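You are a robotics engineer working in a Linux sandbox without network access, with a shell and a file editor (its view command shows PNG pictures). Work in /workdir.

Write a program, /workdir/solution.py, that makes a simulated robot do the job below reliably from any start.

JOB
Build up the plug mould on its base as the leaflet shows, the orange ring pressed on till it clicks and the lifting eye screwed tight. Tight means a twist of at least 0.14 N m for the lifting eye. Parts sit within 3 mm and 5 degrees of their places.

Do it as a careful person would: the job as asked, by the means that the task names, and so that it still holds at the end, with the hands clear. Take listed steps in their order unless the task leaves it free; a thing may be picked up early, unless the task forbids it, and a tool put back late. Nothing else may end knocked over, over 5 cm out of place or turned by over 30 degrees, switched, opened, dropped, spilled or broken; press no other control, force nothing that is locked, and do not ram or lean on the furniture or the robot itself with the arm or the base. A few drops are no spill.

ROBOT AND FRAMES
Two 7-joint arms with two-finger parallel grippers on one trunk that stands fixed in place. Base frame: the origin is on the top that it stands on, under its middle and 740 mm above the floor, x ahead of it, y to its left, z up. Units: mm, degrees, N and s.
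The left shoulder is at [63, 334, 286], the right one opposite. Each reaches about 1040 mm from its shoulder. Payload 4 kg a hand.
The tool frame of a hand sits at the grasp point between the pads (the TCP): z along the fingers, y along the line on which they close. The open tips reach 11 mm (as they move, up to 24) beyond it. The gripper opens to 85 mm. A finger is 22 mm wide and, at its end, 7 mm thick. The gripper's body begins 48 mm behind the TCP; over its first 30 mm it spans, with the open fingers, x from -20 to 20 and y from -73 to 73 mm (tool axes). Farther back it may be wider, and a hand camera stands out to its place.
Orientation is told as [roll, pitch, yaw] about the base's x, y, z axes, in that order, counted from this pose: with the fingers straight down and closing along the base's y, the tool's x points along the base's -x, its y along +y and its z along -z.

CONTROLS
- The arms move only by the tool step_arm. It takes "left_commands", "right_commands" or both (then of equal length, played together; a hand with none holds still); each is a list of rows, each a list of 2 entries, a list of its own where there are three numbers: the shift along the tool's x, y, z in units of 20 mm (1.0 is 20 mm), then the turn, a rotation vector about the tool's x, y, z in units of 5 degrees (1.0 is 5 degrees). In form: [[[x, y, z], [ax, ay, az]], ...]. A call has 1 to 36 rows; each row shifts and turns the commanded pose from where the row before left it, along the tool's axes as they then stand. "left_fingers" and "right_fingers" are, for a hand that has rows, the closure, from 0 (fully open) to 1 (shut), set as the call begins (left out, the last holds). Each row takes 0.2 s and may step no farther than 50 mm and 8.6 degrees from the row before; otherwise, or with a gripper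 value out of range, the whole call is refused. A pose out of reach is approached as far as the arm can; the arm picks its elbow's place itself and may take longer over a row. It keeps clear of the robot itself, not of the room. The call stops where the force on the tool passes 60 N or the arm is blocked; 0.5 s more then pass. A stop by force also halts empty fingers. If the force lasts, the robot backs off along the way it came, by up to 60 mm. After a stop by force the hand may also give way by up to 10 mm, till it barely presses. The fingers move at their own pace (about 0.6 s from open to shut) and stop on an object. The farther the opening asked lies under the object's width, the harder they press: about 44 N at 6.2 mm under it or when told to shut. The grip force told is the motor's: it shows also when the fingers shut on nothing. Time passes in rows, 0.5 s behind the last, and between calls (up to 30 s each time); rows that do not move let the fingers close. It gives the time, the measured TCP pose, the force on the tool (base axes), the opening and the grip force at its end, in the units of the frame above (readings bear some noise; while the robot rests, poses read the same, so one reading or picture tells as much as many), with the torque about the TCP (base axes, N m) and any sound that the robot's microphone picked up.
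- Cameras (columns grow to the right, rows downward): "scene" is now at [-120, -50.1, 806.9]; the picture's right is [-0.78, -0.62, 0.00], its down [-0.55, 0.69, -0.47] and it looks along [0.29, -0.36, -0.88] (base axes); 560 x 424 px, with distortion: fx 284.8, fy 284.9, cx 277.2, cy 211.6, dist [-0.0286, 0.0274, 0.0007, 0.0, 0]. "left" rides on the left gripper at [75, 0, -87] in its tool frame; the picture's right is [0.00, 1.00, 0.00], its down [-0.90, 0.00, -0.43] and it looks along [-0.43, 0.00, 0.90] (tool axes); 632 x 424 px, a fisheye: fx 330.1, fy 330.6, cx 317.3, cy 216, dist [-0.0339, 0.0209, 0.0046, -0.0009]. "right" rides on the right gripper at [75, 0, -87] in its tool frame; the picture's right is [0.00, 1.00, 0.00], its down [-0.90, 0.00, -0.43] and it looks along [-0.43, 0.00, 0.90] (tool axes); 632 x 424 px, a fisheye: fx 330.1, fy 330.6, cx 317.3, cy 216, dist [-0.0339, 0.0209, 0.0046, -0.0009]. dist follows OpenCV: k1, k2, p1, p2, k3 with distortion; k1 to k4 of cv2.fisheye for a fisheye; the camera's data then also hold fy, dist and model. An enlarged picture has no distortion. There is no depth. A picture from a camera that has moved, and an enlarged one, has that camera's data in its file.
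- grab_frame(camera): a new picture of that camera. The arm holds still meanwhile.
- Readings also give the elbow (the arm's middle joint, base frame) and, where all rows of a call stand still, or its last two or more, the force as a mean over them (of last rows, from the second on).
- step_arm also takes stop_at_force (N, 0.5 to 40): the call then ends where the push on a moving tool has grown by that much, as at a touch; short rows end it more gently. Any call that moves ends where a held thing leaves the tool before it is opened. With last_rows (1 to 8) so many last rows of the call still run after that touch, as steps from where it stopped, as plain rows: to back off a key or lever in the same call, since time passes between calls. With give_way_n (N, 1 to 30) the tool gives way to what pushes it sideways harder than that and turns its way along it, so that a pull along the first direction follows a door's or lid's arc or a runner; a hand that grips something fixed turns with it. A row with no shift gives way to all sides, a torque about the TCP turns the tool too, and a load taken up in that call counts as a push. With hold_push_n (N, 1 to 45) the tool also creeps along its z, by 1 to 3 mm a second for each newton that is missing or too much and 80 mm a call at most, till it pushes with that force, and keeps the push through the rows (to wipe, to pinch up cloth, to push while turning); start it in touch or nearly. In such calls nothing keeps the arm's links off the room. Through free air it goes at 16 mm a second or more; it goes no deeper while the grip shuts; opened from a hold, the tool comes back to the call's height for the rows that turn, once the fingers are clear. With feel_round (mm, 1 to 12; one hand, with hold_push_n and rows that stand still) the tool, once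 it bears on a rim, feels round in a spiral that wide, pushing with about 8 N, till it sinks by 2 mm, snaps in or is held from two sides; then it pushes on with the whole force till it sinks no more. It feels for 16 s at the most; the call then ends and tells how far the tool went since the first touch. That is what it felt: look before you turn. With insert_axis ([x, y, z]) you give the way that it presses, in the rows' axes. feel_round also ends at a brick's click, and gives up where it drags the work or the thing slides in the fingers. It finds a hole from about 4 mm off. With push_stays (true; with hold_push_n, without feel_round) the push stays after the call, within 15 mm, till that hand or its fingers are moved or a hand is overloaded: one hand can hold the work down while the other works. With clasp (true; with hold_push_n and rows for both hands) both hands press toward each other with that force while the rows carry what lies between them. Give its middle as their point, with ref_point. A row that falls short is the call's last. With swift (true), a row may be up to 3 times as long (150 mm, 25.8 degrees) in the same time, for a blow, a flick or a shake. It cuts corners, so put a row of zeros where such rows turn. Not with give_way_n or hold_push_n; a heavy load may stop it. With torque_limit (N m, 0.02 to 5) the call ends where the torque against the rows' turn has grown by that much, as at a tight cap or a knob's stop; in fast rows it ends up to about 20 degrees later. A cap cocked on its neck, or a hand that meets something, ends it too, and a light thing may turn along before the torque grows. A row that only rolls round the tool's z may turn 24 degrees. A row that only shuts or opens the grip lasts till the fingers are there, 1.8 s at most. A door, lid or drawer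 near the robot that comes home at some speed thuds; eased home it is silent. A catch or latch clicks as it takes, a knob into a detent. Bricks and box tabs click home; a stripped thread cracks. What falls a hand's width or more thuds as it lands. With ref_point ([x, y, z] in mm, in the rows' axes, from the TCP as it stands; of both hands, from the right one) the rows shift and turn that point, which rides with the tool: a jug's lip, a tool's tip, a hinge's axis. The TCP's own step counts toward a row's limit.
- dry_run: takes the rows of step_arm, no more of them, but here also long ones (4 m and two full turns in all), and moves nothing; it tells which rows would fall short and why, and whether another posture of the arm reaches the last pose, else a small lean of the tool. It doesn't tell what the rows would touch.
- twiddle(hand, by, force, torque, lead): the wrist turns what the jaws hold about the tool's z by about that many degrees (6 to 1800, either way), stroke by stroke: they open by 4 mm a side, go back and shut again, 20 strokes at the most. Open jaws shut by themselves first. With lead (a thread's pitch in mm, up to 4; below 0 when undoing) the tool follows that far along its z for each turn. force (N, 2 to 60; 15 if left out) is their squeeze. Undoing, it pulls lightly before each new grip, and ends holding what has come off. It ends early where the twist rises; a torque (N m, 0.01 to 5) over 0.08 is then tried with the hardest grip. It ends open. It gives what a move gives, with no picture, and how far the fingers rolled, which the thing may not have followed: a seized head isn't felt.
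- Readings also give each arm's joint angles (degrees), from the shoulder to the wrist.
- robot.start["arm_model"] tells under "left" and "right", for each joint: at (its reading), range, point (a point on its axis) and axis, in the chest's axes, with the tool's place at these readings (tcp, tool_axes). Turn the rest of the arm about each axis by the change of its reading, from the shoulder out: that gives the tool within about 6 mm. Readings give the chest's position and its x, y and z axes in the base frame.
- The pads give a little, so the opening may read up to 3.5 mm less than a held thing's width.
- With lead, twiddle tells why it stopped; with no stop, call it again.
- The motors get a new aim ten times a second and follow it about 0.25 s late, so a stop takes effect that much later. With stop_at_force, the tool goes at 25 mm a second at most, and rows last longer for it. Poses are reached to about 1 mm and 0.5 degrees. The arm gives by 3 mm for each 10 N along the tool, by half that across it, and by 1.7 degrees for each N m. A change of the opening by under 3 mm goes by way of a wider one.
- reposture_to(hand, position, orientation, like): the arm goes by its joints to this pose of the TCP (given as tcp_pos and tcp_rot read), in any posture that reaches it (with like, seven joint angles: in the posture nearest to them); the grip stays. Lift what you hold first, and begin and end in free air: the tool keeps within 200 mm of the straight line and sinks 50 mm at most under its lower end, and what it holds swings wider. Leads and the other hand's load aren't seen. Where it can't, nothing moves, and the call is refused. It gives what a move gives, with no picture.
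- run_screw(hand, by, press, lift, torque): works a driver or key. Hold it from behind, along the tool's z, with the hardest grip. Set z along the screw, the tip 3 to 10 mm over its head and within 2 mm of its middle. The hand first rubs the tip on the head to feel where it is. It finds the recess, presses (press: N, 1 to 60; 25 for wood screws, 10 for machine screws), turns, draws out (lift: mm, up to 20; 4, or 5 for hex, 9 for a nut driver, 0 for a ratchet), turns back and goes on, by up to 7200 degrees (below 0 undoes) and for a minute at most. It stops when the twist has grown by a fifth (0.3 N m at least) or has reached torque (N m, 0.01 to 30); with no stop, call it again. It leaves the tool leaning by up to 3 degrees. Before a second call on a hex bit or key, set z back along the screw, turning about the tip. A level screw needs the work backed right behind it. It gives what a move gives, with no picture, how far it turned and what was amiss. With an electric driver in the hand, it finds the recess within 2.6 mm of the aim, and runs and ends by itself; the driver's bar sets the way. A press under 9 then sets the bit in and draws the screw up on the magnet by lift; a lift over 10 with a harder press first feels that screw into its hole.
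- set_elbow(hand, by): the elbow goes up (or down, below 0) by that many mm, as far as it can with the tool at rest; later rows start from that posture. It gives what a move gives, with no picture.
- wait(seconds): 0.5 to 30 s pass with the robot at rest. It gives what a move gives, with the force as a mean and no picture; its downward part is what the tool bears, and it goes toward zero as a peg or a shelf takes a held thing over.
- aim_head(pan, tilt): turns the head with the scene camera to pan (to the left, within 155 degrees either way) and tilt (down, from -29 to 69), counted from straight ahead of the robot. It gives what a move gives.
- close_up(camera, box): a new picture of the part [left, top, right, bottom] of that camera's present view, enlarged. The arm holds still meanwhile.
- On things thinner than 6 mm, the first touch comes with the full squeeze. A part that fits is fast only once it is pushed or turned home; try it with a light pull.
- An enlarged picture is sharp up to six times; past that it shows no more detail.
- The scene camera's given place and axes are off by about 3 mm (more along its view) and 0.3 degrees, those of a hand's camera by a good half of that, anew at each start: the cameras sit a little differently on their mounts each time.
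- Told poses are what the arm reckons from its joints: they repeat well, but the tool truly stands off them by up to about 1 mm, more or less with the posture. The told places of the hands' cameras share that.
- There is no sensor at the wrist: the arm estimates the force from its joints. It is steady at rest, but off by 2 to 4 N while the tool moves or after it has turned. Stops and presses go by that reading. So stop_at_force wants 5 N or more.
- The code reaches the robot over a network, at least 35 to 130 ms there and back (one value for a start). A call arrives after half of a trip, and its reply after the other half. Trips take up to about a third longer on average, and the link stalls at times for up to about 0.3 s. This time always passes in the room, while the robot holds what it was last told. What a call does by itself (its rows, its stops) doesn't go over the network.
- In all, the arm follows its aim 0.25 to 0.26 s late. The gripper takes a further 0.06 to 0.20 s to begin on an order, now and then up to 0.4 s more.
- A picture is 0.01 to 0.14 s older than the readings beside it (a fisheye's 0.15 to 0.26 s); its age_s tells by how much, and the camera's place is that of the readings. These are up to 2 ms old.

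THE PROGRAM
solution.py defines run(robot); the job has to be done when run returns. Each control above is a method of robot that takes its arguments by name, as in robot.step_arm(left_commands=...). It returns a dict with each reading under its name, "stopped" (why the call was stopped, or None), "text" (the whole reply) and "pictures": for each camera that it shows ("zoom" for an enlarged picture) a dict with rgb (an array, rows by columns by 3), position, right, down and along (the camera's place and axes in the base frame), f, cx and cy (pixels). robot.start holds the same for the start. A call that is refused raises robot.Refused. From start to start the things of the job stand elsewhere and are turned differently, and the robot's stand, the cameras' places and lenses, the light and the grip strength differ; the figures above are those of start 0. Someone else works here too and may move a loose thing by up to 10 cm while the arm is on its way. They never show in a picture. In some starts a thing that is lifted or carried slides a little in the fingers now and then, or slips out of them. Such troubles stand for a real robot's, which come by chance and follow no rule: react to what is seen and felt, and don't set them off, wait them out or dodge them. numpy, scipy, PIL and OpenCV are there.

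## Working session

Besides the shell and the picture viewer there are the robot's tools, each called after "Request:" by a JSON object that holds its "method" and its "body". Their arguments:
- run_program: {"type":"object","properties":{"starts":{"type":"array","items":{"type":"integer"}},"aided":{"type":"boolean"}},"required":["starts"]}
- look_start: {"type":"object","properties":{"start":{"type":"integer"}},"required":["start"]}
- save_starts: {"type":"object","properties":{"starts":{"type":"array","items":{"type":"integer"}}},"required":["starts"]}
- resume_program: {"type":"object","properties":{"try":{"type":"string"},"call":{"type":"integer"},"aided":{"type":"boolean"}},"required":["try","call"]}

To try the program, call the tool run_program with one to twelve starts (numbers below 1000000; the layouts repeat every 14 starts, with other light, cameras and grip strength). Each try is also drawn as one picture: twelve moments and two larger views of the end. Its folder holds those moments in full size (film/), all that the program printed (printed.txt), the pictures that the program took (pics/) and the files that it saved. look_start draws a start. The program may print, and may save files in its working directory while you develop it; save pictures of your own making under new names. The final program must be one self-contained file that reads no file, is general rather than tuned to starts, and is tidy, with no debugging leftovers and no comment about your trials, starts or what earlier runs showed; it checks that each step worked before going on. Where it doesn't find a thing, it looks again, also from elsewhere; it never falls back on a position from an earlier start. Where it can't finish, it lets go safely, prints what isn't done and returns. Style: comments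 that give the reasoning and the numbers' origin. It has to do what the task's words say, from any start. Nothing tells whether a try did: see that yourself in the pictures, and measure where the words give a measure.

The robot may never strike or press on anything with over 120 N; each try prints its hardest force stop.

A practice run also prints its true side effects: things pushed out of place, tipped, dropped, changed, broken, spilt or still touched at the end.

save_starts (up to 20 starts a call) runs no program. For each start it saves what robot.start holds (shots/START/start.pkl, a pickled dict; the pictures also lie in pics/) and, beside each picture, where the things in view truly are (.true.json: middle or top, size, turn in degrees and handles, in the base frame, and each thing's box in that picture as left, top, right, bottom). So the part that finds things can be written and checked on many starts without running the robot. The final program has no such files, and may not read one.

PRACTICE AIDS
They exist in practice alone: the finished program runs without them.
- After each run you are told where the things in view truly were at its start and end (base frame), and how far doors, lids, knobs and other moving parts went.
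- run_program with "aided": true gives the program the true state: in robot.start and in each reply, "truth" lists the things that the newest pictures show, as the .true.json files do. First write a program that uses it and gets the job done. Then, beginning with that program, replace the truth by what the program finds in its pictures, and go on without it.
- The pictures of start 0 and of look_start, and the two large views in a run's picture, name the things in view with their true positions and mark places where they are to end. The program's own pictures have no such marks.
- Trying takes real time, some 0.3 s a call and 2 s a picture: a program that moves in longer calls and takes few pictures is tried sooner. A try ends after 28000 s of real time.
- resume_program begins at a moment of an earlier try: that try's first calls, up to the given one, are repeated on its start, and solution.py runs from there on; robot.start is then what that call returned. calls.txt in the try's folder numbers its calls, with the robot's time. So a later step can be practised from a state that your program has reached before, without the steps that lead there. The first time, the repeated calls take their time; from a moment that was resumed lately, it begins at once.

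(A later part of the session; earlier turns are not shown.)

```bash
cd /workdir && cat src/10_head.py src/20_shape.py src/25_parts.py
```

```text
"""Builds up the plug mould on its base, in the order of the leaflet.

Every part is found by fitting its edges to pictures of the hand cameras. For each
part an arm and a lean of the gripper are planned that reach both the part and its
place. The part is measured again in the fingers, lowered onto its place by feel,
and then looked at. Units are mm, degrees and N; poses are 4 x 4 matrices.
"""
import collections
import copy
import functools
import itertools

import cv2
import numpy as np
from scipy.fft import fft2, ifft2
from scipy.spatial.transform import Rotation


# ---------------------------------------------------------------- poses

def pose(xyz=(0, 0, 0), rot=None):
    T = np.eye(4)
    T[:3, 3] = xyz
    if rot is not None:
        T[:3, :3] = rot
    return T


def turn(vector):
    """Rotation matrix of a rotation vector in degrees."""
    return cv2.Rodrigues(np.radians(np.asarray(vector, float)))[0]


def turn_of(R):
    return Rotation.from_matrix(R[:3, :3]).as_rotvec(degrees=True)


def flat(x, y, z=0.0, yaw=0.0):
    """An upright pose."""
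    return pose((x, y, z), turn((0, 0, yaw)))


def shifted(T, by):
    out = T.copy()
    out[:3, 3] += by
    return out


def raised(T, by):
    return shifted(T, (0, 0, by))


def inverse(T):
    return pose(-T[:3, :3].T @ T[:3, 3], T[:3, :3].T)


def apply(T, points):
    return np.asarray(points, float) @ T[:3, :3].T + T[:3, 3]


def yaw_of(T):
    return np.degrees(np.arctan2(T[1, 0], T[0, 0]))


def tilt_of(T):
    return np.degrees(np.arccos(np.clip(T[2, 2], -1, 1)))


def wrap(angle, period=360):
    return (angle + period / 2) % period - period / 2


def norm(v):
    return np.linalg.norm(v, axis=-1)


def unit(v):
    v = np.asarray(v, float)
    return v / np.maximum(norm(v), 1e-9)[..., None]


def apart(A, B):
    """Distance and angle between two poses."""
    return norm(A[:3, 3] - B[:3, 3]), norm(turn_of(A[:3, :3].T @ B[:3, :3]))


def between(A, B, share):
    step = turn_of(A[:3, :3].T @ B[:3, :3])
    return pose(A[:3, 3] + share * (B[:3, 3] - A[:3, 3]), A[:3, :3] @ turn(share * step))


def segment_distance(points, a, b):
    """Distances of points from the segments a to b; the arrays broadcast."""
    along = b - a
    share = np.clip(((points - a) * along).sum(-1) / (along * along).sum(-1), 0, 1)
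    return norm(points - a - share[..., None] * along)
# ---------------------------------------------------------------- shapes

BOTH = (-1, 1)


class Shape:
    """The edges that a thing shows, and the solids that can hide edges."""

    def __init__(self, spacing=2.0):
        self.spacing = spacing
        self.points, self.tangents = np.zeros((0, 3)), np.zeros((0, 3))
        self.weights = np.zeros(0)
        self.mouths = np.zeros((0, 4))  # x, y, z, radius of the hole an edge lies in
        self.tubes = np.zeros((0, 8))   # centre, direction, radius, weight of round stretches
        self.meshes = []
        self.boxes, self.rods, self.balls = [], [], np.zeros((0, 4))
        self.hulls = []                 # corner points of each convex piece

    def _add(self, points, tangents, weight, mouth=(0, 0, 0, 0)):
        count = len(points)
        self.points = np.vstack([self.points, points])
        self.tangents = np.vstack([self.tangents, np.broadcast_to(tangents, (count, 3))])
        self.weights = np.append(self.weights, np.full(count, weight))
        self.mouths = np.vstack([self.mouths, np.tile(mouth, (count, 1))])

    def _along(self, length, least=2):
        count = max(least, int(length / self.spacing + 0.37))
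        return (np.arange(count) + 0.5) / count

    def line(self, a, b, weight=1.0):
        a, b = np.array(a, float), np.array(b, float)
        self._add(a + np.outer(self._along(norm(b - a) / 1.5), b - a), unit(b - a), weight)

    def circle(self, x, y, z, radius, weight=1.0, mouth=(0, 0, 0, 0)):
        angle = 2 * np.pi * self._along(2 * np.pi * radius, 16)
        cos, sin, zero = np.cos(angle), np.sin(angle), 0 * angle
        self._add(np.stack([x + radius * cos, y + radius * sin, z + zero], 1),
                  np.stack([-sin, cos, zero], 1), weight, mouth)

    def box(self, low, high):
        """A solid without edges."""
        low, high = np.minimum(low, high).astype(float), np.maximum(low, high).astype(float)
        self.boxes.append((low, high))
        self.hulls.append(np.array(list(itertools.product(*zip(low, high)))))
        return self

    def post(self, x, y, bottom, top, radius):
        """A round solid without edges."""
        self.rods.append((x, y, bottom, top, radius))
        self.hulls.append(np.array([(x + radius * np.cos(a), y + radius * np.sin(a), z)
                                    for a in np.arange(16) * np.pi / 8 for z in (bottom, top)]))
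        return self

    def block(self, length, width, bottom, top, x=0.0, y=0.0, weight=1.0):
        """The lower edges count less: they merge with the shadow under the block."""
        corners = [(x + i * length / 2, y + j * width / 2)
                   for i, j in ((-1, -1), (1, -1), (1, 1), (-1, 1))]
        for a, b in zip(corners, corners[1:] + corners[:1]):
            self.line((*a, top), (*b, top), weight)
            self.line((*a, bottom), (*b, bottom), 0.3 * weight)
            self.line((*a, bottom), (*a, top), 0.6 * weight)
        return self.box((*corners[0], bottom), (*corners[2], top))

    def hole(self, x, y, top, radius, chamfer, floor=None, up=1):
        """A chamfered hole in a face that looks up (or down, with up = -1)."""
        mouth = (x, y, top, radius + chamfer + 0.05)
        self.circle(x, y, top, radius + chamfer)
        if chamfer:
            self.circle(x, y, top - up * chamfer, radius, 1.0, mouth)
        if floor is not None:
            self.circle(x, y, floor, radius, 0.5, mouth)
        return self

    def rod(self, x, y, bottom, top, radius, chamfer, foot_chamfer=0.0):
        self.circle(x, y, top, radius - chamfer)
        self.circle(x, y, bottom + foot_chamfer, radius, 0.4)
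        self.post(x, y, bottom + foot_chamfer, top - chamfer, radius)
        if chamfer:
            self.circle(x, y, top - chamfer, radius)
            self.post(x, y, top - chamfer, top, radius - chamfer)
        if foot_chamfer:
            self.circle(x, y, bottom, radius - foot_chamfer, 0.4)
            self.post(x, y, bottom, bottom + foot_chamfer, radius - foot_chamfer)
        low, high = bottom + foot_chamfer, top - chamfer
        heights = low + self._along(high - low) * (high - low)
        return self.tube([(x, y, z) for z in heights], (0, 0, 1), radius)

    def tube(self, centres, directions, radius, weight=1.0):
        """A round stretch: its outline depends on where it is seen from."""
        count = len(centres)
        self.tubes = np.vstack([self.tubes, np.hstack([
            centres, np.broadcast_to(directions, (count, 3)), np.tile((radius, weight), (count, 1))])])
        return self

    def hoop(self, T, radius, thickness):
        """A ring of round wire about the z axis of T, kept as a mesh with its normals."""
        a, b = np.meshgrid(2 * np.pi * self._along(2 * np.pi * radius),
                           2 * np.pi * self._along(np.pi * thickness, 14), indexing="ij")
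        centres = apply(T, radius * np.stack([np.cos(a), np.sin(a), 0 * a], 2))
        normals = np.stack([np.cos(b) * np.cos(a), np.cos(b) * np.sin(a), np.sin(b)], 2) @ T[:3, :3].T
        self.meshes.append(np.dstack([centres + thickness / 2 * normals, normals]))
        self.hulls.append(self.meshes[-1][::3, ::2, :3].reshape(-1, 3))
        self.balls = np.vstack([self.balls, [(*centre, thickness / 2) for centre in centres[::2, 0]]])
        return self

    def join(self, other, by):
        """Takes in another shape, shifted."""
        x, y, z = by
        self.points = np.vstack([self.points, other.points + by])
        self.tangents = np.vstack([self.tangents, other.tangents])
        self.weights = np.append(self.weights, other.weights)
        self.mouths = np.vstack([self.mouths, other.mouths + (x, y, z, 0)])
        self.tubes = np.vstack([self.tubes, other.tubes + (x, y, z, 0, 0, 0, 0, 0)])
        self.meshes += [mesh + (x, y, z, 0, 0, 0) for mesh in other.meshes]
        self.balls = np.vstack([self.balls, other.balls + (x, y, z, 0)])
        self.boxes += [(low + by, high + by) for low, high in other.boxes]
        self.rods += [tuple(np.add(rod, (x, y, z, z, 0))) for rod in other.rods]
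        self.hulls += [hull + by for hull in other.hulls]
        return self

    def lifted(self):
        """The shape in the air, where its lower edges show as well as the upper ones."""
        shape = copy.copy(self)
        shape.weights = np.ones(len(self.weights))
        return shape

    def corners(self, T):
        return apply(T, np.vstack(self.hulls))

    def outline(self, eye):
        """Edge points, their directions and weights, as seen from eye."""
        centres, directions = self.tubes[:, :3], self.tubes[:, 3:6]
        across = np.cross(directions, unit(eye - centres))
        side = unit(across) * self.tubes[:, 6:7]
        # Seen nearly end on, a round side shrinks to nothing, and so does its weight.
        weight = self.tubes[:, 7] * np.minimum(2.5 * norm(across), 1)
        edges = [(self.points, self.tangents, self.weights),
                 (centres + side, directions, weight), (centres - side, directions, weight)]
        for mesh, axis in itertools.product(self.meshes, (0, 1)):  # where it turns from the eye
            facing = ((eye - mesh[..., :3]) * mesh[..., 3:]).sum(2)
            at = facing * np.roll(facing, 1, axis) < 0
            share = facing[at] / (facing - np.roll(facing, 1, axis))[at]
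            rim = mesh[at] + share[:, None] * (np.roll(mesh, 1, axis) - mesh)[at]
            edges.append((rim[:, :3], unit(np.cross(rim[:, 3:], eye - rim[:, :3])), np.ones(len(rim))))
        return tuple(map(np.concatenate, zip(*edges)))

    def shows(self, points, eye):
        """Which points of the outline the thing does not hide itself."""
        starts, seen = points.copy(), np.ones(len(points), bool)
        inside = np.flatnonzero(self.mouths[:, 3] > 0)
        if len(inside):
            mouth, ray = self.mouths[inside], eye - points[inside]
            share = (mouth[:, 2] - points[inside, 2]) / np.where(ray[:, 2] == 0, 1e-9, ray[:, 2])
            starts[inside] += share[:, None] * ray
            seen[inside] = (share > 0) & (norm(starts[inside, :2] - mouth[:, :2]) < mouth[:, 3])
        return seen & ~self.hides(starts, eye)

    def hides(self, points, eye, margin=-0.12):
        """Which of the lines from the points to eye pass through the solids."""
        ray = eye - points
        ray = np.where(np.abs(ray) < 1e-9, 1e-9, ray)
        hidden = np.zeros(len(points), bool)
        for low, high in self.boxes:
            a, b = (low - margin - points) / ray, (high + margin - points) / ray
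            hidden |= (np.maximum(np.minimum(a, b).max(1), 0)
                       < np.minimum(np.maximum(a, b).min(1), 1))
        square = (ray[:, :2] ** 2).sum(1)
        for x, y, bottom, top, radius in self.rods:
            off = points[:, :2] - (x, y)
            mid = -(off * ray[:, :2]).sum(1) / square
            half = mid ** 2 - ((off ** 2).sum(1) - (radius + margin) ** 2) / square
            half = np.sqrt(np.maximum(half, 0))
            a = (bottom - margin - points[:, 2]) / ray[:, 2]
            b = (top + margin - points[:, 2]) / ray[:, 2]
            hidden |= (np.maximum(np.maximum(np.minimum(a, b), mid - half), 0)
                       < np.minimum(np.minimum(np.maximum(a, b), mid + half), 1))
        if len(self.balls):
            misses = segment_distance(self.balls[:, None, :3], points, eye)
            hidden |= (misses < self.balls[:, 3:] + margin).any(0)
        return hidden


# ---------------------------------------------------------------- the kit
# Sizes were measured in pictures taken from several sides. Each part's frame lies in the
# middle of its underside, x along its length and y toward the back of the mould. The
# outlines of the plates are half a mm under their true size, for their edges are broken.


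def base_shape():
    shape = Shape().block(179, 83, 0, 16, y=-0.3, weight=0.7)
    for s in BOTH:
        for x, y, top in ((66, -16, 61.2), (66, 16, 26), (38, 13, 49.3)):
            shape.rod(s * x, y, 16, top, 3.95, 1.5)
        shape.box((s * 84, -12, 0), (s * 118, 12, 25)).post(s * 102, 0, 25, 30, 6)  # a clamp
    return shape


SOCKETS = ((-60, -30), (0, -30), (60, -30))  # the holder's wide holes


def holder_shape():
    shape = Shape(3.0).block(169.6, 103.6, 0, 18)
    for x, y in SOCKETS:
        shape.hole(x, y, 18, 7.4, 0)
    return shape.post(-60, 30, 18, 28, 3.5).post(0, 30, 18, 28, 3.5)  # the springs' pegs


def ejector_shape():
    shape = Shape().block(99.6, 51.6, 0, 12)
    for s in BOTH:
        shape.hole(s * 38, 13, 12, 4.3, 1, 0).rod(s * 22, 0, 12, 63, 2.45, 1.1)
    return shape


def spring_shape():
    """Where the coils start is not known, so only the two flat end coils are modelled."""
    shape = Shape(1.0).hoop(flat(0, 0, 20), 6.1, 2.6).hoop(flat(0, 0, 2), 6.1, 2.6)
    shape.post(0, 0, 3.5, 18.5, 6.9)
    return shape.tube([(0, 0, z) for z in np.arange(3.0, 20)], (0, 0, 1), 7.25, 0.7)


def spacer_shape():
    shape = Shape(1.5).block(23.5, 57.5, 0, 34)
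    for s in BOTH:
        shape.hole(0, s * 16, 34, 4.25, 1).hole(0, s * 16, 0, 4.25, 1, up=-1)
    return shape


def core_shape():
    shape = Shape().block(155.5, 57.5, 0, 18)
    for s in BOTH:
        shape.hole(s * 66, 14, 18, 6.2, 1, 5).hole(s * 66, -16, 18, 4.23, 1, 0)
        shape.hole(s * 22, 0, 18, 12.3, 1, 8).circle(s * 22, 0, 8, 4, 0.5, (s * 22, 0, 18, 13.3))
    return shape


def insert_shape():
    shape = Shape(1.0).rod(0, 0, 0, 10, 11.95, 1, 1).rod(0, 0, 10, 22, 7.95, 1)
    return shape.hole(0, 0, 22, 3, 0.4).hole(0, 0, 0, 3, 0.4, up=-1)


def pillar_shape():
    return Shape(1.0).rod(0, 0, 0, 34, 6, 1.5, 1.5)


def cavity_shape():
    shape = Shape().block(155.5, 57.5, 0, 22).hole(0, 0, 22, 6.28, 0.9).hole(46, 0, 22, 4.17, 0.9)
    for s in BOTH:
        shape.hole(s * 66, 14, 22, 6.38, 1, 0)
    return shape


def bush_shape():
    shape = Shape(1.0).rod(0, 0, 22, 34, 11, 1.2).rod(0, 0, 0, 22, 6, 0, 1.5)
    return shape.hole(0, 0, 34, 2.1, 0)


def ring_shape():
    shape = Shape(1.5).rod(0, 0, 0, 11, 20.95, 0.8, 0.8)
    return shape.hole(0, 0, 11, 11.4, 1.2, 1).hole(0, 0, 0, 11.4, 1.2, up=-1)


def eye_shape():
    shape = Shape(1.0).rod(0, 0, 0, 11, 4, 0, 1).rod(0, 0, 11, 18.5, 9.5, 2)
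    return shape.hoop(pose((0, 0, 33.5), turn((90, 0, 0))), 12.5, 8)


class Kind:
    """What is known of one kind of thing. period is the turn about its z axis after which
    it looks the same (0 if it is round). A grip is the yaw of the closing line from the
    y axis, the width there, and the heights that the fingertips may reach down to, best
    first. entry is how far above its place a part first touches what guides it, and rough
    how far the shape may be off the true edges."""

    def __init__(self, shape, period, hue=None, grips=(), entry=0.0, rough=0.1, stands=True, threaded=False):
        self.shape, self.period, self.hue, self.grips = shape, period, hue, grips
        self.entry, self.rough, self.stands, self.threaded = entry, rough, stands, threaded
        self.height = shape.corners(np.eye(4))[:, 2].max()

    def alike(self, A, B):
        """Whether two turns about the upright leave it looking the same."""
        return not self.period or abs(wrap(yaw_of(A) - yaw_of(B), self.period)) < 1


KINDS = {
    "base": Kind(base_shape(), 360),
    "holder": Kind(holder_shape(), 360),
    "ejector plate": Kind(ejector_shape(), 360, "red", [(0, 52, (2, 3.5))], 33.5),
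    "return spring": Kind(spring_shape(), 0, "green", [(0, 15, (5, 8, 11))], 21.5, 0.6),
    "spacer block": Kind(spacer_shape(), 180, None, [(0, 58, (10, 15, 20)), (90, 24, (10, 15, 20))], 45),
    "core plate": Kind(core_shape(), 360, None, [(0, 58, (2.5, 5))], 29),
    "core insert": Kind(insert_shape(), 0, "yellow", [(0, 16, (12.5, 14))], 21),
    "guide pillar": Kind(pillar_shape(), 0, None, [(0, 12, (16.5, 19, 22))], 13, stands=False),
    "cavity plate": Kind(cavity_shape(), 360, "blue", [(0, 58, (3, 6))], 22),
    "sprue bush": Kind(bush_shape(), 0, None, [(0, 22, (23.5, 25))], 22, stands=False),
    "locating ring": Kind(ring_shape(), 0, "yellow", [(0, 42, (2, 3.5))], 12),
    "lifting eye": Kind(eye_shape(), 180, None, [(0, 8, (24, 28)), (90, 33, (24, 28))], 11, 0.15,
                        stands=False, threaded=True),
}

# The leaflet's order, with each part's place in the frame of the base.
LEAFLET = [("ejector plate", (0, 0, 16)),
           ("return spring", (-38, 13, 28)), ("return spring", (38, 13, 28)),
           ("spacer block", (-66, 0, 16)), ("spacer block", (66, 0, 16)),
           ("core plate", (0, 0, 50)),
           ("core insert", (-22, 0, 58)), ("core insert", (22, 0, 58)),
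           ("guide pillar", (-66, 14, 55)), ("guide pillar", (66, 14, 55)),
           ("cavity plate", (0, 0, 68)), ("sprue bush", (0, 0, 68)),
           ("locating ring", (0, 0, 90)), ("lifting eye", (46, 0, 79))]

# Where the small parts stand in the holder, in its frame.
RACK = [("return spring", (-60, 30, 18)), ("return spring", (0, 30, 18)),
        ("lifting eye", (60, 30, 7)), ("guide pillar", (-60, -30, 4)),
        ("guide pillar", (0, -30, 4)), ("sprue bush", (60, -30, 4))]


FRONT = -220  # the bench's front edge, in the frame of the base


def surroundings():
    """Room that the arms keep out of, in the frame of the base: the leaflets that lean at
    the back of the bench, the wall, and the neighbours' things beyond the yellow tapes."""
    shape = Shape()
    for z in range(0, 270, 30):
        shape.box((-1500, 274 + 0.43 * z, 0), (1500, 1500, z + 30))
    shape.box((-1500, 470, 0), (1500, 1500, 2000))
    return shape.box((-900, FRONT, 0), (-385, 272, 140)).box((400, FRONT, 0), (900, 272, 45))
```

```bash
cd /workdir && cat src/30_view.py src/35_fit.py src/40_hand.py
```

```text
# ---------------------------------------------------------------- pictures

class View:
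    """A picture with its camera. told is where the camera should be, and mount the shift
    and the turn by which it truly stands off that."""

    def __init__(self, picture, told, mount=(0,) * 6):
        self.rgb = np.ascontiguousarray(picture["rgb"]).astype(np.float32)
        self.camera = told @ pose(mount[:3], turn(mount[3:]))
        self.focal = np.array([picture["f"], picture.get("fy", picture["f"])], float)
        self.centre = np.array([picture["cx"], picture["cy"]], float)
        self.fisheye = picture["dist"] if picture.get("model") == "fisheye" else None
        self.size = np.array(self.rgb.shape[1::-1])
        self.hiders = []
        self._slopes = {}

    def pixels(self, local):
        """Pixel places of points given in the camera's own frame."""
        xy = local[..., :2] / np.maximum(local[..., 2:], 1e-3)
        if self.fisheye is not None:
            k = self.fisheye
            radius = np.maximum(norm(xy), 1e-9)[..., None]
            angle = np.arctan(radius)
            s = angle ** 2
            xy = xy * angle * (1 + s * (k[0] + s * (k[1] + s * (k[2] + s * k[3])))) / radius
        return xy * self.focal + self.centre

    def project(self, points):
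        return self.pixels(apply(inverse(self.camera), points))

    def contains(self, uv, border=3):
        return ((uv > border) & (uv < self.size - 1 - border)).all(-1)

    def rays(self, uv):
        """The directions in which pixels look; a fisheye's only roughly."""
        xy = (np.asarray(uv, float) - self.centre) / self.focal
        if self.fisheye is not None:
            xy = unit(xy) * np.tan(np.minimum(norm(xy) * (1 + 0.02 * norm(xy) ** 2), 1.0))[:, None]
        return unit(np.column_stack([xy, np.ones(len(xy))])) @ self.camera[:3, :3].T

    def scale(self, point):
        """Pixels per mm at a point."""
        local = apply(inverse(self.camera), point)
        return self.focal[0] / max(local[2] if self.fisheye is None else norm(local), 1.0)

    def hidden(self, points, hiders=(), margin=0.4):
        eye = self.camera[:3, 3]
        hidden = np.zeros(len(points), bool)
        for shape, T in [*self.hiders, *hiders]:
            back = inverse(T)
            hidden |= shape.hides(apply(back, points), apply(back, eye), margin)
        return hidden

    def edges(self, shape, T, hiders=()):
        """The visible edge points of a shape at T: their numbers in its outline, their
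        places in its own frame, their pixels, their normals and their weights."""
        to_camera = inverse(self.camera) @ T
        eye = inverse(to_camera)[:3, 3]
        points, tangents, weights = shape.outline(eye)
        uv = self.pixels(apply(to_camera, points))
        along = self.pixels(apply(to_camera, points + 0.01 * tangents)) - uv
        length = norm(along) / (0.01 * self.scale(T[:3, 3]))
        keep = np.flatnonzero(shape.shows(points, eye) & self.contains(uv) & (weights > 0.05)
                              & ~self.hidden(apply(T, points), hiders, -0.12) & (length > 0.15))
        normals = unit(along[keep])[:, ::-1] * (1, -1)
        return keep, points[keep], uv[keep], normals, weights[keep] * np.minimum(2 * length[keep], 1)

    def slopes(self, blur):
        blur = max(0.8, round(blur * 2) / 2)
        if blur not in self._slopes:
            self._slopes[blur] = edge_field(self.rgb, blur)
        return self._slopes[blur]

    def crossings(self, uv, normals, reach, blur=1.0, keep=5):
        """The clearest edges across each normal within reach pixels: offsets and clarity."""
        offsets = np.arange(-np.ceil(reach) - 4, np.ceil(reach) + 4.1, 0.5, dtype=np.float32)
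        across = uv[:, None] + offsets[:, None] * normals[:, None]
        along = normals[:, None, ::-1] * (1, -1)
        profile = np.log(sum(sample(self.rgb, across + s * along) for s in (-1.5, 0, 1.5)) / 3 + DARK)
        profile = cv2.GaussianBlur(profile, (int(12 * blur) | 1, 1), 2 * blur)
        slope = np.sqrt((np.gradient(profile, 0.5, axis=1) ** 2).mean(2)) * blur
        before, mid, after = slope[:, 6:-8], slope[:, 7:-7], slope[:, 8:-6]
        peak = np.where((mid > before) & (mid >= after), mid, 0)
        place = offsets[7:-7] + 0.25 * (before - after) / np.minimum(before - 2 * mid + after, -1e-9)
        best = np.argsort(-peak, axis=1)[:, :keep]
        peak, place = np.take_along_axis(peak, best, 1), np.take_along_axis(place, best, 1)
        level = self.slopes(1.0)[1]
        return np.where(peak > 0, place, 0), peak ** 2 / (peak ** 2 + 2 * level ** 2)

    def hued(self, hue):
        """Which pixels are of a hue, by the logarithms of red and of blue over green."""
        image = np.log(cv2.GaussianBlur(self.rgb, (0, 0), 0.8) + DARK)
        tint = image[..., 0] - image[..., 1] + 1j * (image[..., 2] - image[..., 1])
        return (np.abs(tint) > 0.42) & (np.abs(wrap(np.angle(tint, deg=True) - HUES[hue])) < 33)

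    def covered(self, shape, T):
        """Which pixels lie within a thing's outline."""
        inside = np.zeros(self.rgb.shape[:2], np.uint8)
        uv = np.clip(self.project(shape.corners(T)), -1e4, 1e4)
        return cv2.fillConvexPoly(inside, cv2.convexHull(np.round(uv).astype(np.int32)), 1) > 0

    def hue_share(self, shape, T, hue):
        """The share of this hue within a thing's outline."""
        inside = self.covered(shape, T)
        return (self.hued(hue) & inside).sum() / max(inside.sum(), 1)


HUES = {"red": 0, "yellow": -68, "green": -152, "blue": 140}  # directions of their tints
DARK = 25.0    # added before the logarithm, so that grain in the shadows is no edge
FAINT = 0.008  # the slope of log brightness that marks on the bench reach


def edge_field(rgb, blur, usable=np.s_[::4, ::4]):
    """Per pixel, how clear an edge is (0 to 1) times the cosine and sine of twice its
    direction; and the slope that grain alone reaches. Contrast counts relative to
    brightness, so the light matters little."""
    image = np.log(cv2.GaussianBlur(rgb, (0, 0), blur) + DARK)
    dx, dy = (cv2.Sobel(image, cv2.CV_32F, i, 1 - i) * blur / 8 for i in (1, 0))
    cos, sin = (dx * dx - dy * dy).mean(2), (2 * dx * dy).mean(2)
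    power = np.hypot(cos, sin)
    level = max(FAINT, 3 * float(np.sqrt(np.percentile(power[usable], 40))))
    gain = 1 / (np.sqrt(power + 1e-12) * np.sqrt(power + 4 * level ** 2))
    return np.dstack([cos * gain, sin * gain]), level


def sample(image, uv):
    """Values of an image at pixel places of any shape."""
    flat_uv = np.asarray(uv, np.float32).reshape(-1, 2)
    width = 1024  # cv2.remap takes no more than 32767 rows or columns
    padded = np.vstack([flat_uv, np.zeros((-len(flat_uv) % width or width * (not len(flat_uv)), 2),
                                          np.float32)]).reshape(-1, width, 2)
    values = cv2.remap(image, padded, None, cv2.INTER_LINEAR, borderMode=cv2.BORDER_REPLICATE)
    values = values.reshape(-1, *image.shape[2:])[:len(flat_uv)]
    return values.reshape(*np.shape(uv)[:-1], *image.shape[2:])


# ---------------------------------------------------------------- fitting shapes to pictures

def doubled(normals):
    """An edge's direction at twice its angle, so that its two senses count alike."""
    return np.stack([normals[:, 0] ** 2 - normals[:, 1] ** 2, 2 * normals[:, 0] * normals[:, 1]], 1)


def moved(T, step, frame):
    """T after a shift and a turn (six numbers) along and about the axes of frame."""
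    return frame @ pose(step[:3], turn(step[3:])) @ inverse(frame) @ T


def agreement(view, shape, T, hiders=()):
    """How clearly the picture shows the shape's edges at T (0 to 1), and how many."""
    _, _, uv, normals, weights = view.edges(shape, T, hiders)
    if weights.sum() < 8:
        return 0.0, 0.0
    slopes = sample(view.slopes(0.25 * view.scale(T[:3, 3]))[0], uv)
    return (slopes * doubled(normals)).sum(1) @ weights / weights.sum(), weights.sum()


def sweep(view, shape, T, frame, reach, step, hiders, keep):
    """The best places of a shape on a grid. reach and step hold six numbers, as in moved."""
    axes = [np.arange(-np.floor(r / s), np.floor(r / s) + 1) * s for r, s in zip(reach, step)]
    shifts = np.array(list(itertools.product(*axes[:3]))) @ frame[:3, :3].T
    slopes = view.slopes(0.5 * step[0] * view.scale(T[:3, 3]))[0]
    found = []
    for angles in itertools.product(*axes[3:]):
        turned = moved(T, (0, 0, 0, *angles), frame)
        _, points, _, normals, weights = view.edges(shape, turned, hiders)
        if weights.sum() < 8:
            continue
        some = slice(None, None, len(points) // 160 + 1)
        uv = view.project(apply(turned, points[some]) + shifts[:, None])
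        scores = ((sample(slopes, uv) * doubled(normals[some])).sum(2) * view.contains(uv, 0)
                  @ weights[some] / weights[some].sum())
        found += [(scores[i], shifted(turned, shifts[i])) for i in np.argsort(-scores)[:12]]
    corners = shape.outline(np.array([1.0, 2.0, 500.0]))[0][::17]
    best = []
    for _, place in sorted(found, key=lambda f: -f[0]):
        if all(norm(apply(place, corners) - apply(other, corners)).mean() > 1.6 * step[0]
               for other in best):
            best.append(place)
            if len(best) == keep:
                break
    return best


def settle(sights, start, spread, widths):
    """Least squares on edges. sights(values) lists (view, shape, pose, hiders) for a
    vector of unknowns, which is expected at zero give or take spread. Each edge point is
    drawn to the picture's edges near it, within a width (mm) that shrinks step by step."""
    values, stiffness = np.array(start, float), 1 / np.array(spread, float) ** 2
    for width in widths:
        nudged = [sights(values + 0.01 * row) for row in np.eye(len(values))]
        slopes, offsets, clarity, weights, blur = [], [], [], [], []
        for n, (view, shape, T, hiders) in enumerate(sights(values)):
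            _, points, uv, normals, weight = view.edges(shape, T, hiders)
            if len(points) < 8:
                continue
            scale = view.scale(T[:3, 3])
            reach = max(width, 0.8 / scale)
            offset, clear = view.crossings(uv, normals, 2.5 * reach * scale, max(1, 0.12 * scale))
            slopes.append(np.stack([((view.project(apply(other[n][2], points)) - uv) * normals).sum(1)
                                    for other in nudged], 1) / (0.01 * scale))
            offsets.append(offset / scale)
            clarity.append(clear)
            weights.append(weight)
            blur.append(np.full(len(points), reach))
        if not slopes:
            break
        slopes, offsets, clarity, weights, blur = map(
            np.concatenate, (slopes, offsets, clarity, weights, blur))
        # Neighbouring points err alike: together they count as 60 readings good to 0.2 mm.
        weights = weights * min(1, 60 / weights.sum()) / np.maximum(0.2, blur / 2) ** 2
        step = np.zeros(len(values))
        for _ in range(10):
            miss = offsets - (slopes @ step)[:, None]
            pull = clarity * np.exp(-0.5 * (miss / blur[:, None]) ** 2)
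            pull *= (weights / (pull.sum(1) + 0.15))[:, None]
            step += np.linalg.solve(
                slopes.T @ (slopes * pull.sum(1)[:, None]) + np.diag(stiffness),
                slopes.T @ (pull * miss).sum(1) - stiffness * (values + step))
        values += step
    return values


def fit(view, shape, T, spread, frame=None, hiders=(), widths=(0.8, 0.5, 0.3, 0.2), expected=None):
    """The pose near T that fits the picture best, and its agreement. spread tells how far
    it may plausibly lie from the expected pose, along and about the axes of frame."""
    expected = T if expected is None else expected
    frame = pose(T[:3, 3]) if frame is None else frame
    gap = inverse(frame) @ T @ inverse(expected) @ frame
    values = settle(lambda v: [(view, shape, moved(expected, v, frame), hiders)],
                    np.append(gap[:3, 3], turn_of(gap)), spread, widths)
    T = moved(expected, values, frame)
    return T, agreement(view, shape, T, hiders)[0]


def seek(view, shape, T, reach, step, spread, frame=None, hiders=(), keep=3, merit=lambda T: 0):
    """Sweeps for a shape round T and fits the best places. merit adds to a place's score
    what else speaks for it."""
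    frame = pose(T[:3, 3]) if frame is None else frame
    widths = (0.8 * step[0], 0.5, 0.3, 0.2)
    fits = [fit(view, shape, place, spread, frame, hiders, widths, T)
            for place in [T, *sweep(view, shape, T, frame, reach, step, hiders, keep)]]
    return max(fits, key=lambda f: f[1] + merit(f[0]))


def scan(view, shape, rest, period, keep=5):
    """Likely poses anywhere in a picture for a shape that lies on the bench in the pose
    rest, turned by any angle up to period. The picture is flattened onto the level of the
    shape's outer edges and correlated with these."""
    above = apply(inverse(rest), (0.0, 1.0, 1e4))
    points, tangents, weights = shape.outline(above)
    seen = shape.shows(points, above) & (weights > 0.5) & (np.abs(tangents @ rest[2, :3]) < 0.5)
    points, tangents = apply(rest, points[seen]), tangents[seen] @ rest[:3, :3].T
    level = np.median(points[norm(points[:, :2]) > 0.85 * norm(points[:, :2]).max(), 2])
    near = np.abs(points[:, 2] - level) < 13
    spots = points[near, 0] + 1j * points[near, 1]
    across = (unit(tangents[near, :2]) @ (1j, -1)) ** 2
    size = np.abs(spots).max()
    pitch = float(np.clip(size / 22, 1.0, 3.0))

    camera = view.camera
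    height = camera[2, 3] - level
    rays = view.rays(np.array(list(itertools.product((0, 0.5, 1), repeat=2))) * view.size)
    ground = camera[:2, 3] + rays[:, :2] * (height / np.maximum(-rays[:, 2], 0.55))[:, None]
    low = ground.min(0) - size
    cells = [cv2.getOptimalDFTSize(int(n)) for n in (ground.max(0) + size - low) / pitch]
    grid = np.stack(np.broadcast_arrays(low[0] + pitch * np.arange(cells[0])[:, None],
                                        low[1] + pitch * np.arange(cells[1]), level), -1)
    uv = view.project(grid)
    soft = cv2.GaussianBlur(view.rgb, (0, 0), max(0.4, 0.4 * pitch * view.focal[0] / height))
    usable = cv2.erode(view.contains(uv).astype(np.uint8), np.ones((5, 5), np.uint8))
    slopes = edge_field(sample(soft, uv), 0.8, usable > 0)[0]
    # Rows run along x here, which mirrors the directions.
    field = fft2(cv2.GaussianBlur(slopes * usable[..., None], (0, 0), 0.6) @ np.complex64([-1, 1j]))

    best, angles = np.full(cells, -1.0, np.float32), np.zeros(cells, np.float32)
    count = int(np.ceil(np.radians(period) * size / (2 * pitch))) or 1
    for angle in np.arange(count) * np.radians(period) / count:
        at = spots * np.exp(1j * angle) / pitch
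        template = np.zeros(cells, np.complex64)
        np.add.at(template, (np.round(at.real).astype(int), np.round(at.imag).astype(int)),
                  across * np.exp(2j * angle) / len(at))
        score = ifft2(field * fft2(template).conj()).real
        angles[score > best] = np.degrees(angle)
        best = np.maximum(best, score)
    peaks = np.argwhere(best >= cv2.dilate(best, np.ones((9, 9), np.uint8)))
    peaks = peaks[np.argsort(-best[tuple(peaks.T)])[:keep]]
    return [flat(*grid[i, j, :2], 0, angles[i, j]) @ rest for i, j in peaks if best[i, j] > 0.12]


# ---------------------------------------------------------------- the gripper

OPEN = 85.2  # the opening at closure 0

# The hand camera in the tool frame, as the task gives it.
CAMERA = pose((75, 0, -87), turn((0, -25.5, 0)) @ turn((0, 0, 90)))


def tip(gap):
    """How far the fingertips reach beyond the TCP: they swing on links 57 mm long."""
    return np.sqrt(57 ** 2 - (gap / 2 - 6) ** 2) - 32.8


def finger_shape(gap):
    """The two pads and their backs."""
    shape, end, side = Shape(), tip(gap), gap / 2
    for s in BOTH:
        shape.box((-11, s * side, end - 37.5), (11, s * (side + 7), end))
        shape.box((-7.5, s * (side + 7), end - 46), (7.5, s * (side + 13.5), end - 6.5))
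    return shape


def body_shape(gap):
    """The rest of the hand, as one hand's camera shows the other: knuckles, palm, motor
    housing, a box on its back and the camera module."""
    shape, end, side = Shape(), tip(gap), gap / 2
    for s in BOTH:
        shape.box((-14, s * side, -48), (14, s * (side + 32), end - 39))
        shape.box((-20, s * side, -50), (20, s * (side + 18), end - 47))
    shape.box((-20, -74, -95), (20, 74, -48)).box((-33, -38, -105), (33, 38, -72))
    shape.box((-42, -42, -200), (42, 42, -103)).box((-54, -15, -121), (-30, 15, -84))
    return shape.box((33, -45, -168), (79, 45, -138))


def skin(shape, spacing):
    """Points all over the faces of a shape's boxes."""
    points = []
    for low, high in shape.boxes:
        grid = np.array(list(itertools.product(*(
            np.linspace(a, b, int(np.ceil((b - a) / spacing)) + 1) for a, b in zip(low, high)))))
        points.append(grid[((grid == low) | (grid == high)).any(1)])
    return np.vstack(points)


def envelope(shape, T, margin=0):
    """Points all over the box that holds a shape."""
    corners = shape.corners(np.eye(4))
    return apply(T, skin(Shape().box(corners.min(0) - margin, corners.max(0) + margin), 9))


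@functools.lru_cache(maxsize=None)
def hand_points(gap):
    """Points on the fingers and on the body, too close for a pin to pass between them."""
    body = body_shape(gap).box((63, -13, -116), (98, 13, -84))  # with the camera itself
    return skin(finger_shape(gap), 6), skin(body, 14)


def jaw_marks():
    """Edges of the open pads and of the palm that the hand's camera sees. Their places are
    the mean over 29 cameras; how they are shifted tells how one camera sits on its mount."""
    shape = Shape(0.7)
    for s in BOTH:
        shape.line((11, s * 49.12, 5.5), (11, s * 49.12, 0.5))
        shape.line((11, s * 44.12, 5), (11, s * 44.12, -24), 0.5)
        shape.line((-11, s * 42.81, 4), (-11, s * 42.77, -23))
        shape.line((10.2, s * 44.5, 8.79), (10.2, s * 48.5, 8.79), 2)
        shape.line((-5, s * 42.6, 10.83), (5, s * 42.6, 10.83))
        shape.line((11, s * 45, -26.28), (11, s * 49, -26.28), 0.5)
        shape.line((10, s * 10, -48.24), (10, s * 15, -48.24), 2)
        shape.line((10, s * 1.5, -49.97), (10, s * 8, -48.23))
    return shape


# ---------------------------------------------------------------- free room

class Ground:
    """The height of all that stands on the bench, on a 1 mm grid. It is kept three times,
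    widened by what the fingers, the hand's body and the axis of an arm need at their sides."""

    CORNER, CELLS = np.array([-400, -1100]), np.array([1500, 1800])

    def __init__(self, solids):
        height = np.zeros(self.CELLS, np.float32)
        pieces = [apply(T, hull) for shape, T in solids for hull in shape.hulls]
        for piece in sorted(pieces, key=lambda p: p[:, 2].max()):
            outline = cv2.convexHull(np.round(piece[:, :2] - self.CORNER).astype(np.int32)[:, ::-1].copy())
            cv2.fillConvexPoly(height, outline, float(piece[:, 2].max()))
        self.fingers = cv2.dilate(height, cv2.getStructuringElement(cv2.MORPH_ELLIPSE, (5, 5)))
        self.body = cv2.dilate(height, cv2.getStructuringElement(cv2.MORPH_ELLIPSE, (15, 15)))
        self.limbs = cv2.dilate(height, np.ones((101, 101), np.uint8))

    def above(self, layer, tools, points):
        """For each pose, how high the lowest of the points that ride with it is over a layer."""
        placed = (np.float32(tools[:, :3, :3]) @ np.float32(points).T) + np.float32(tools[:, :3, 3:])
        return self.over(layer, placed.transpose(0, 2, 1)).min(1)

    def over(self, layer, points):
        i, j = (np.clip(points[..., k] + (0.5 - self.CORNER[k]), 0, self.CELLS[k] - 1).astype(np.int32)
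                for k in (0, 1))
        return points[..., 2] - layer[i, j]

    def room(self, tools, gap):
        """How far each tool pose could sink before the fingers, and before the body, touch."""
        fingers, body = hand_points(round(gap))
        return self.above(self.fingers, tools, fingers), self.above(self.body, tools, body)
```

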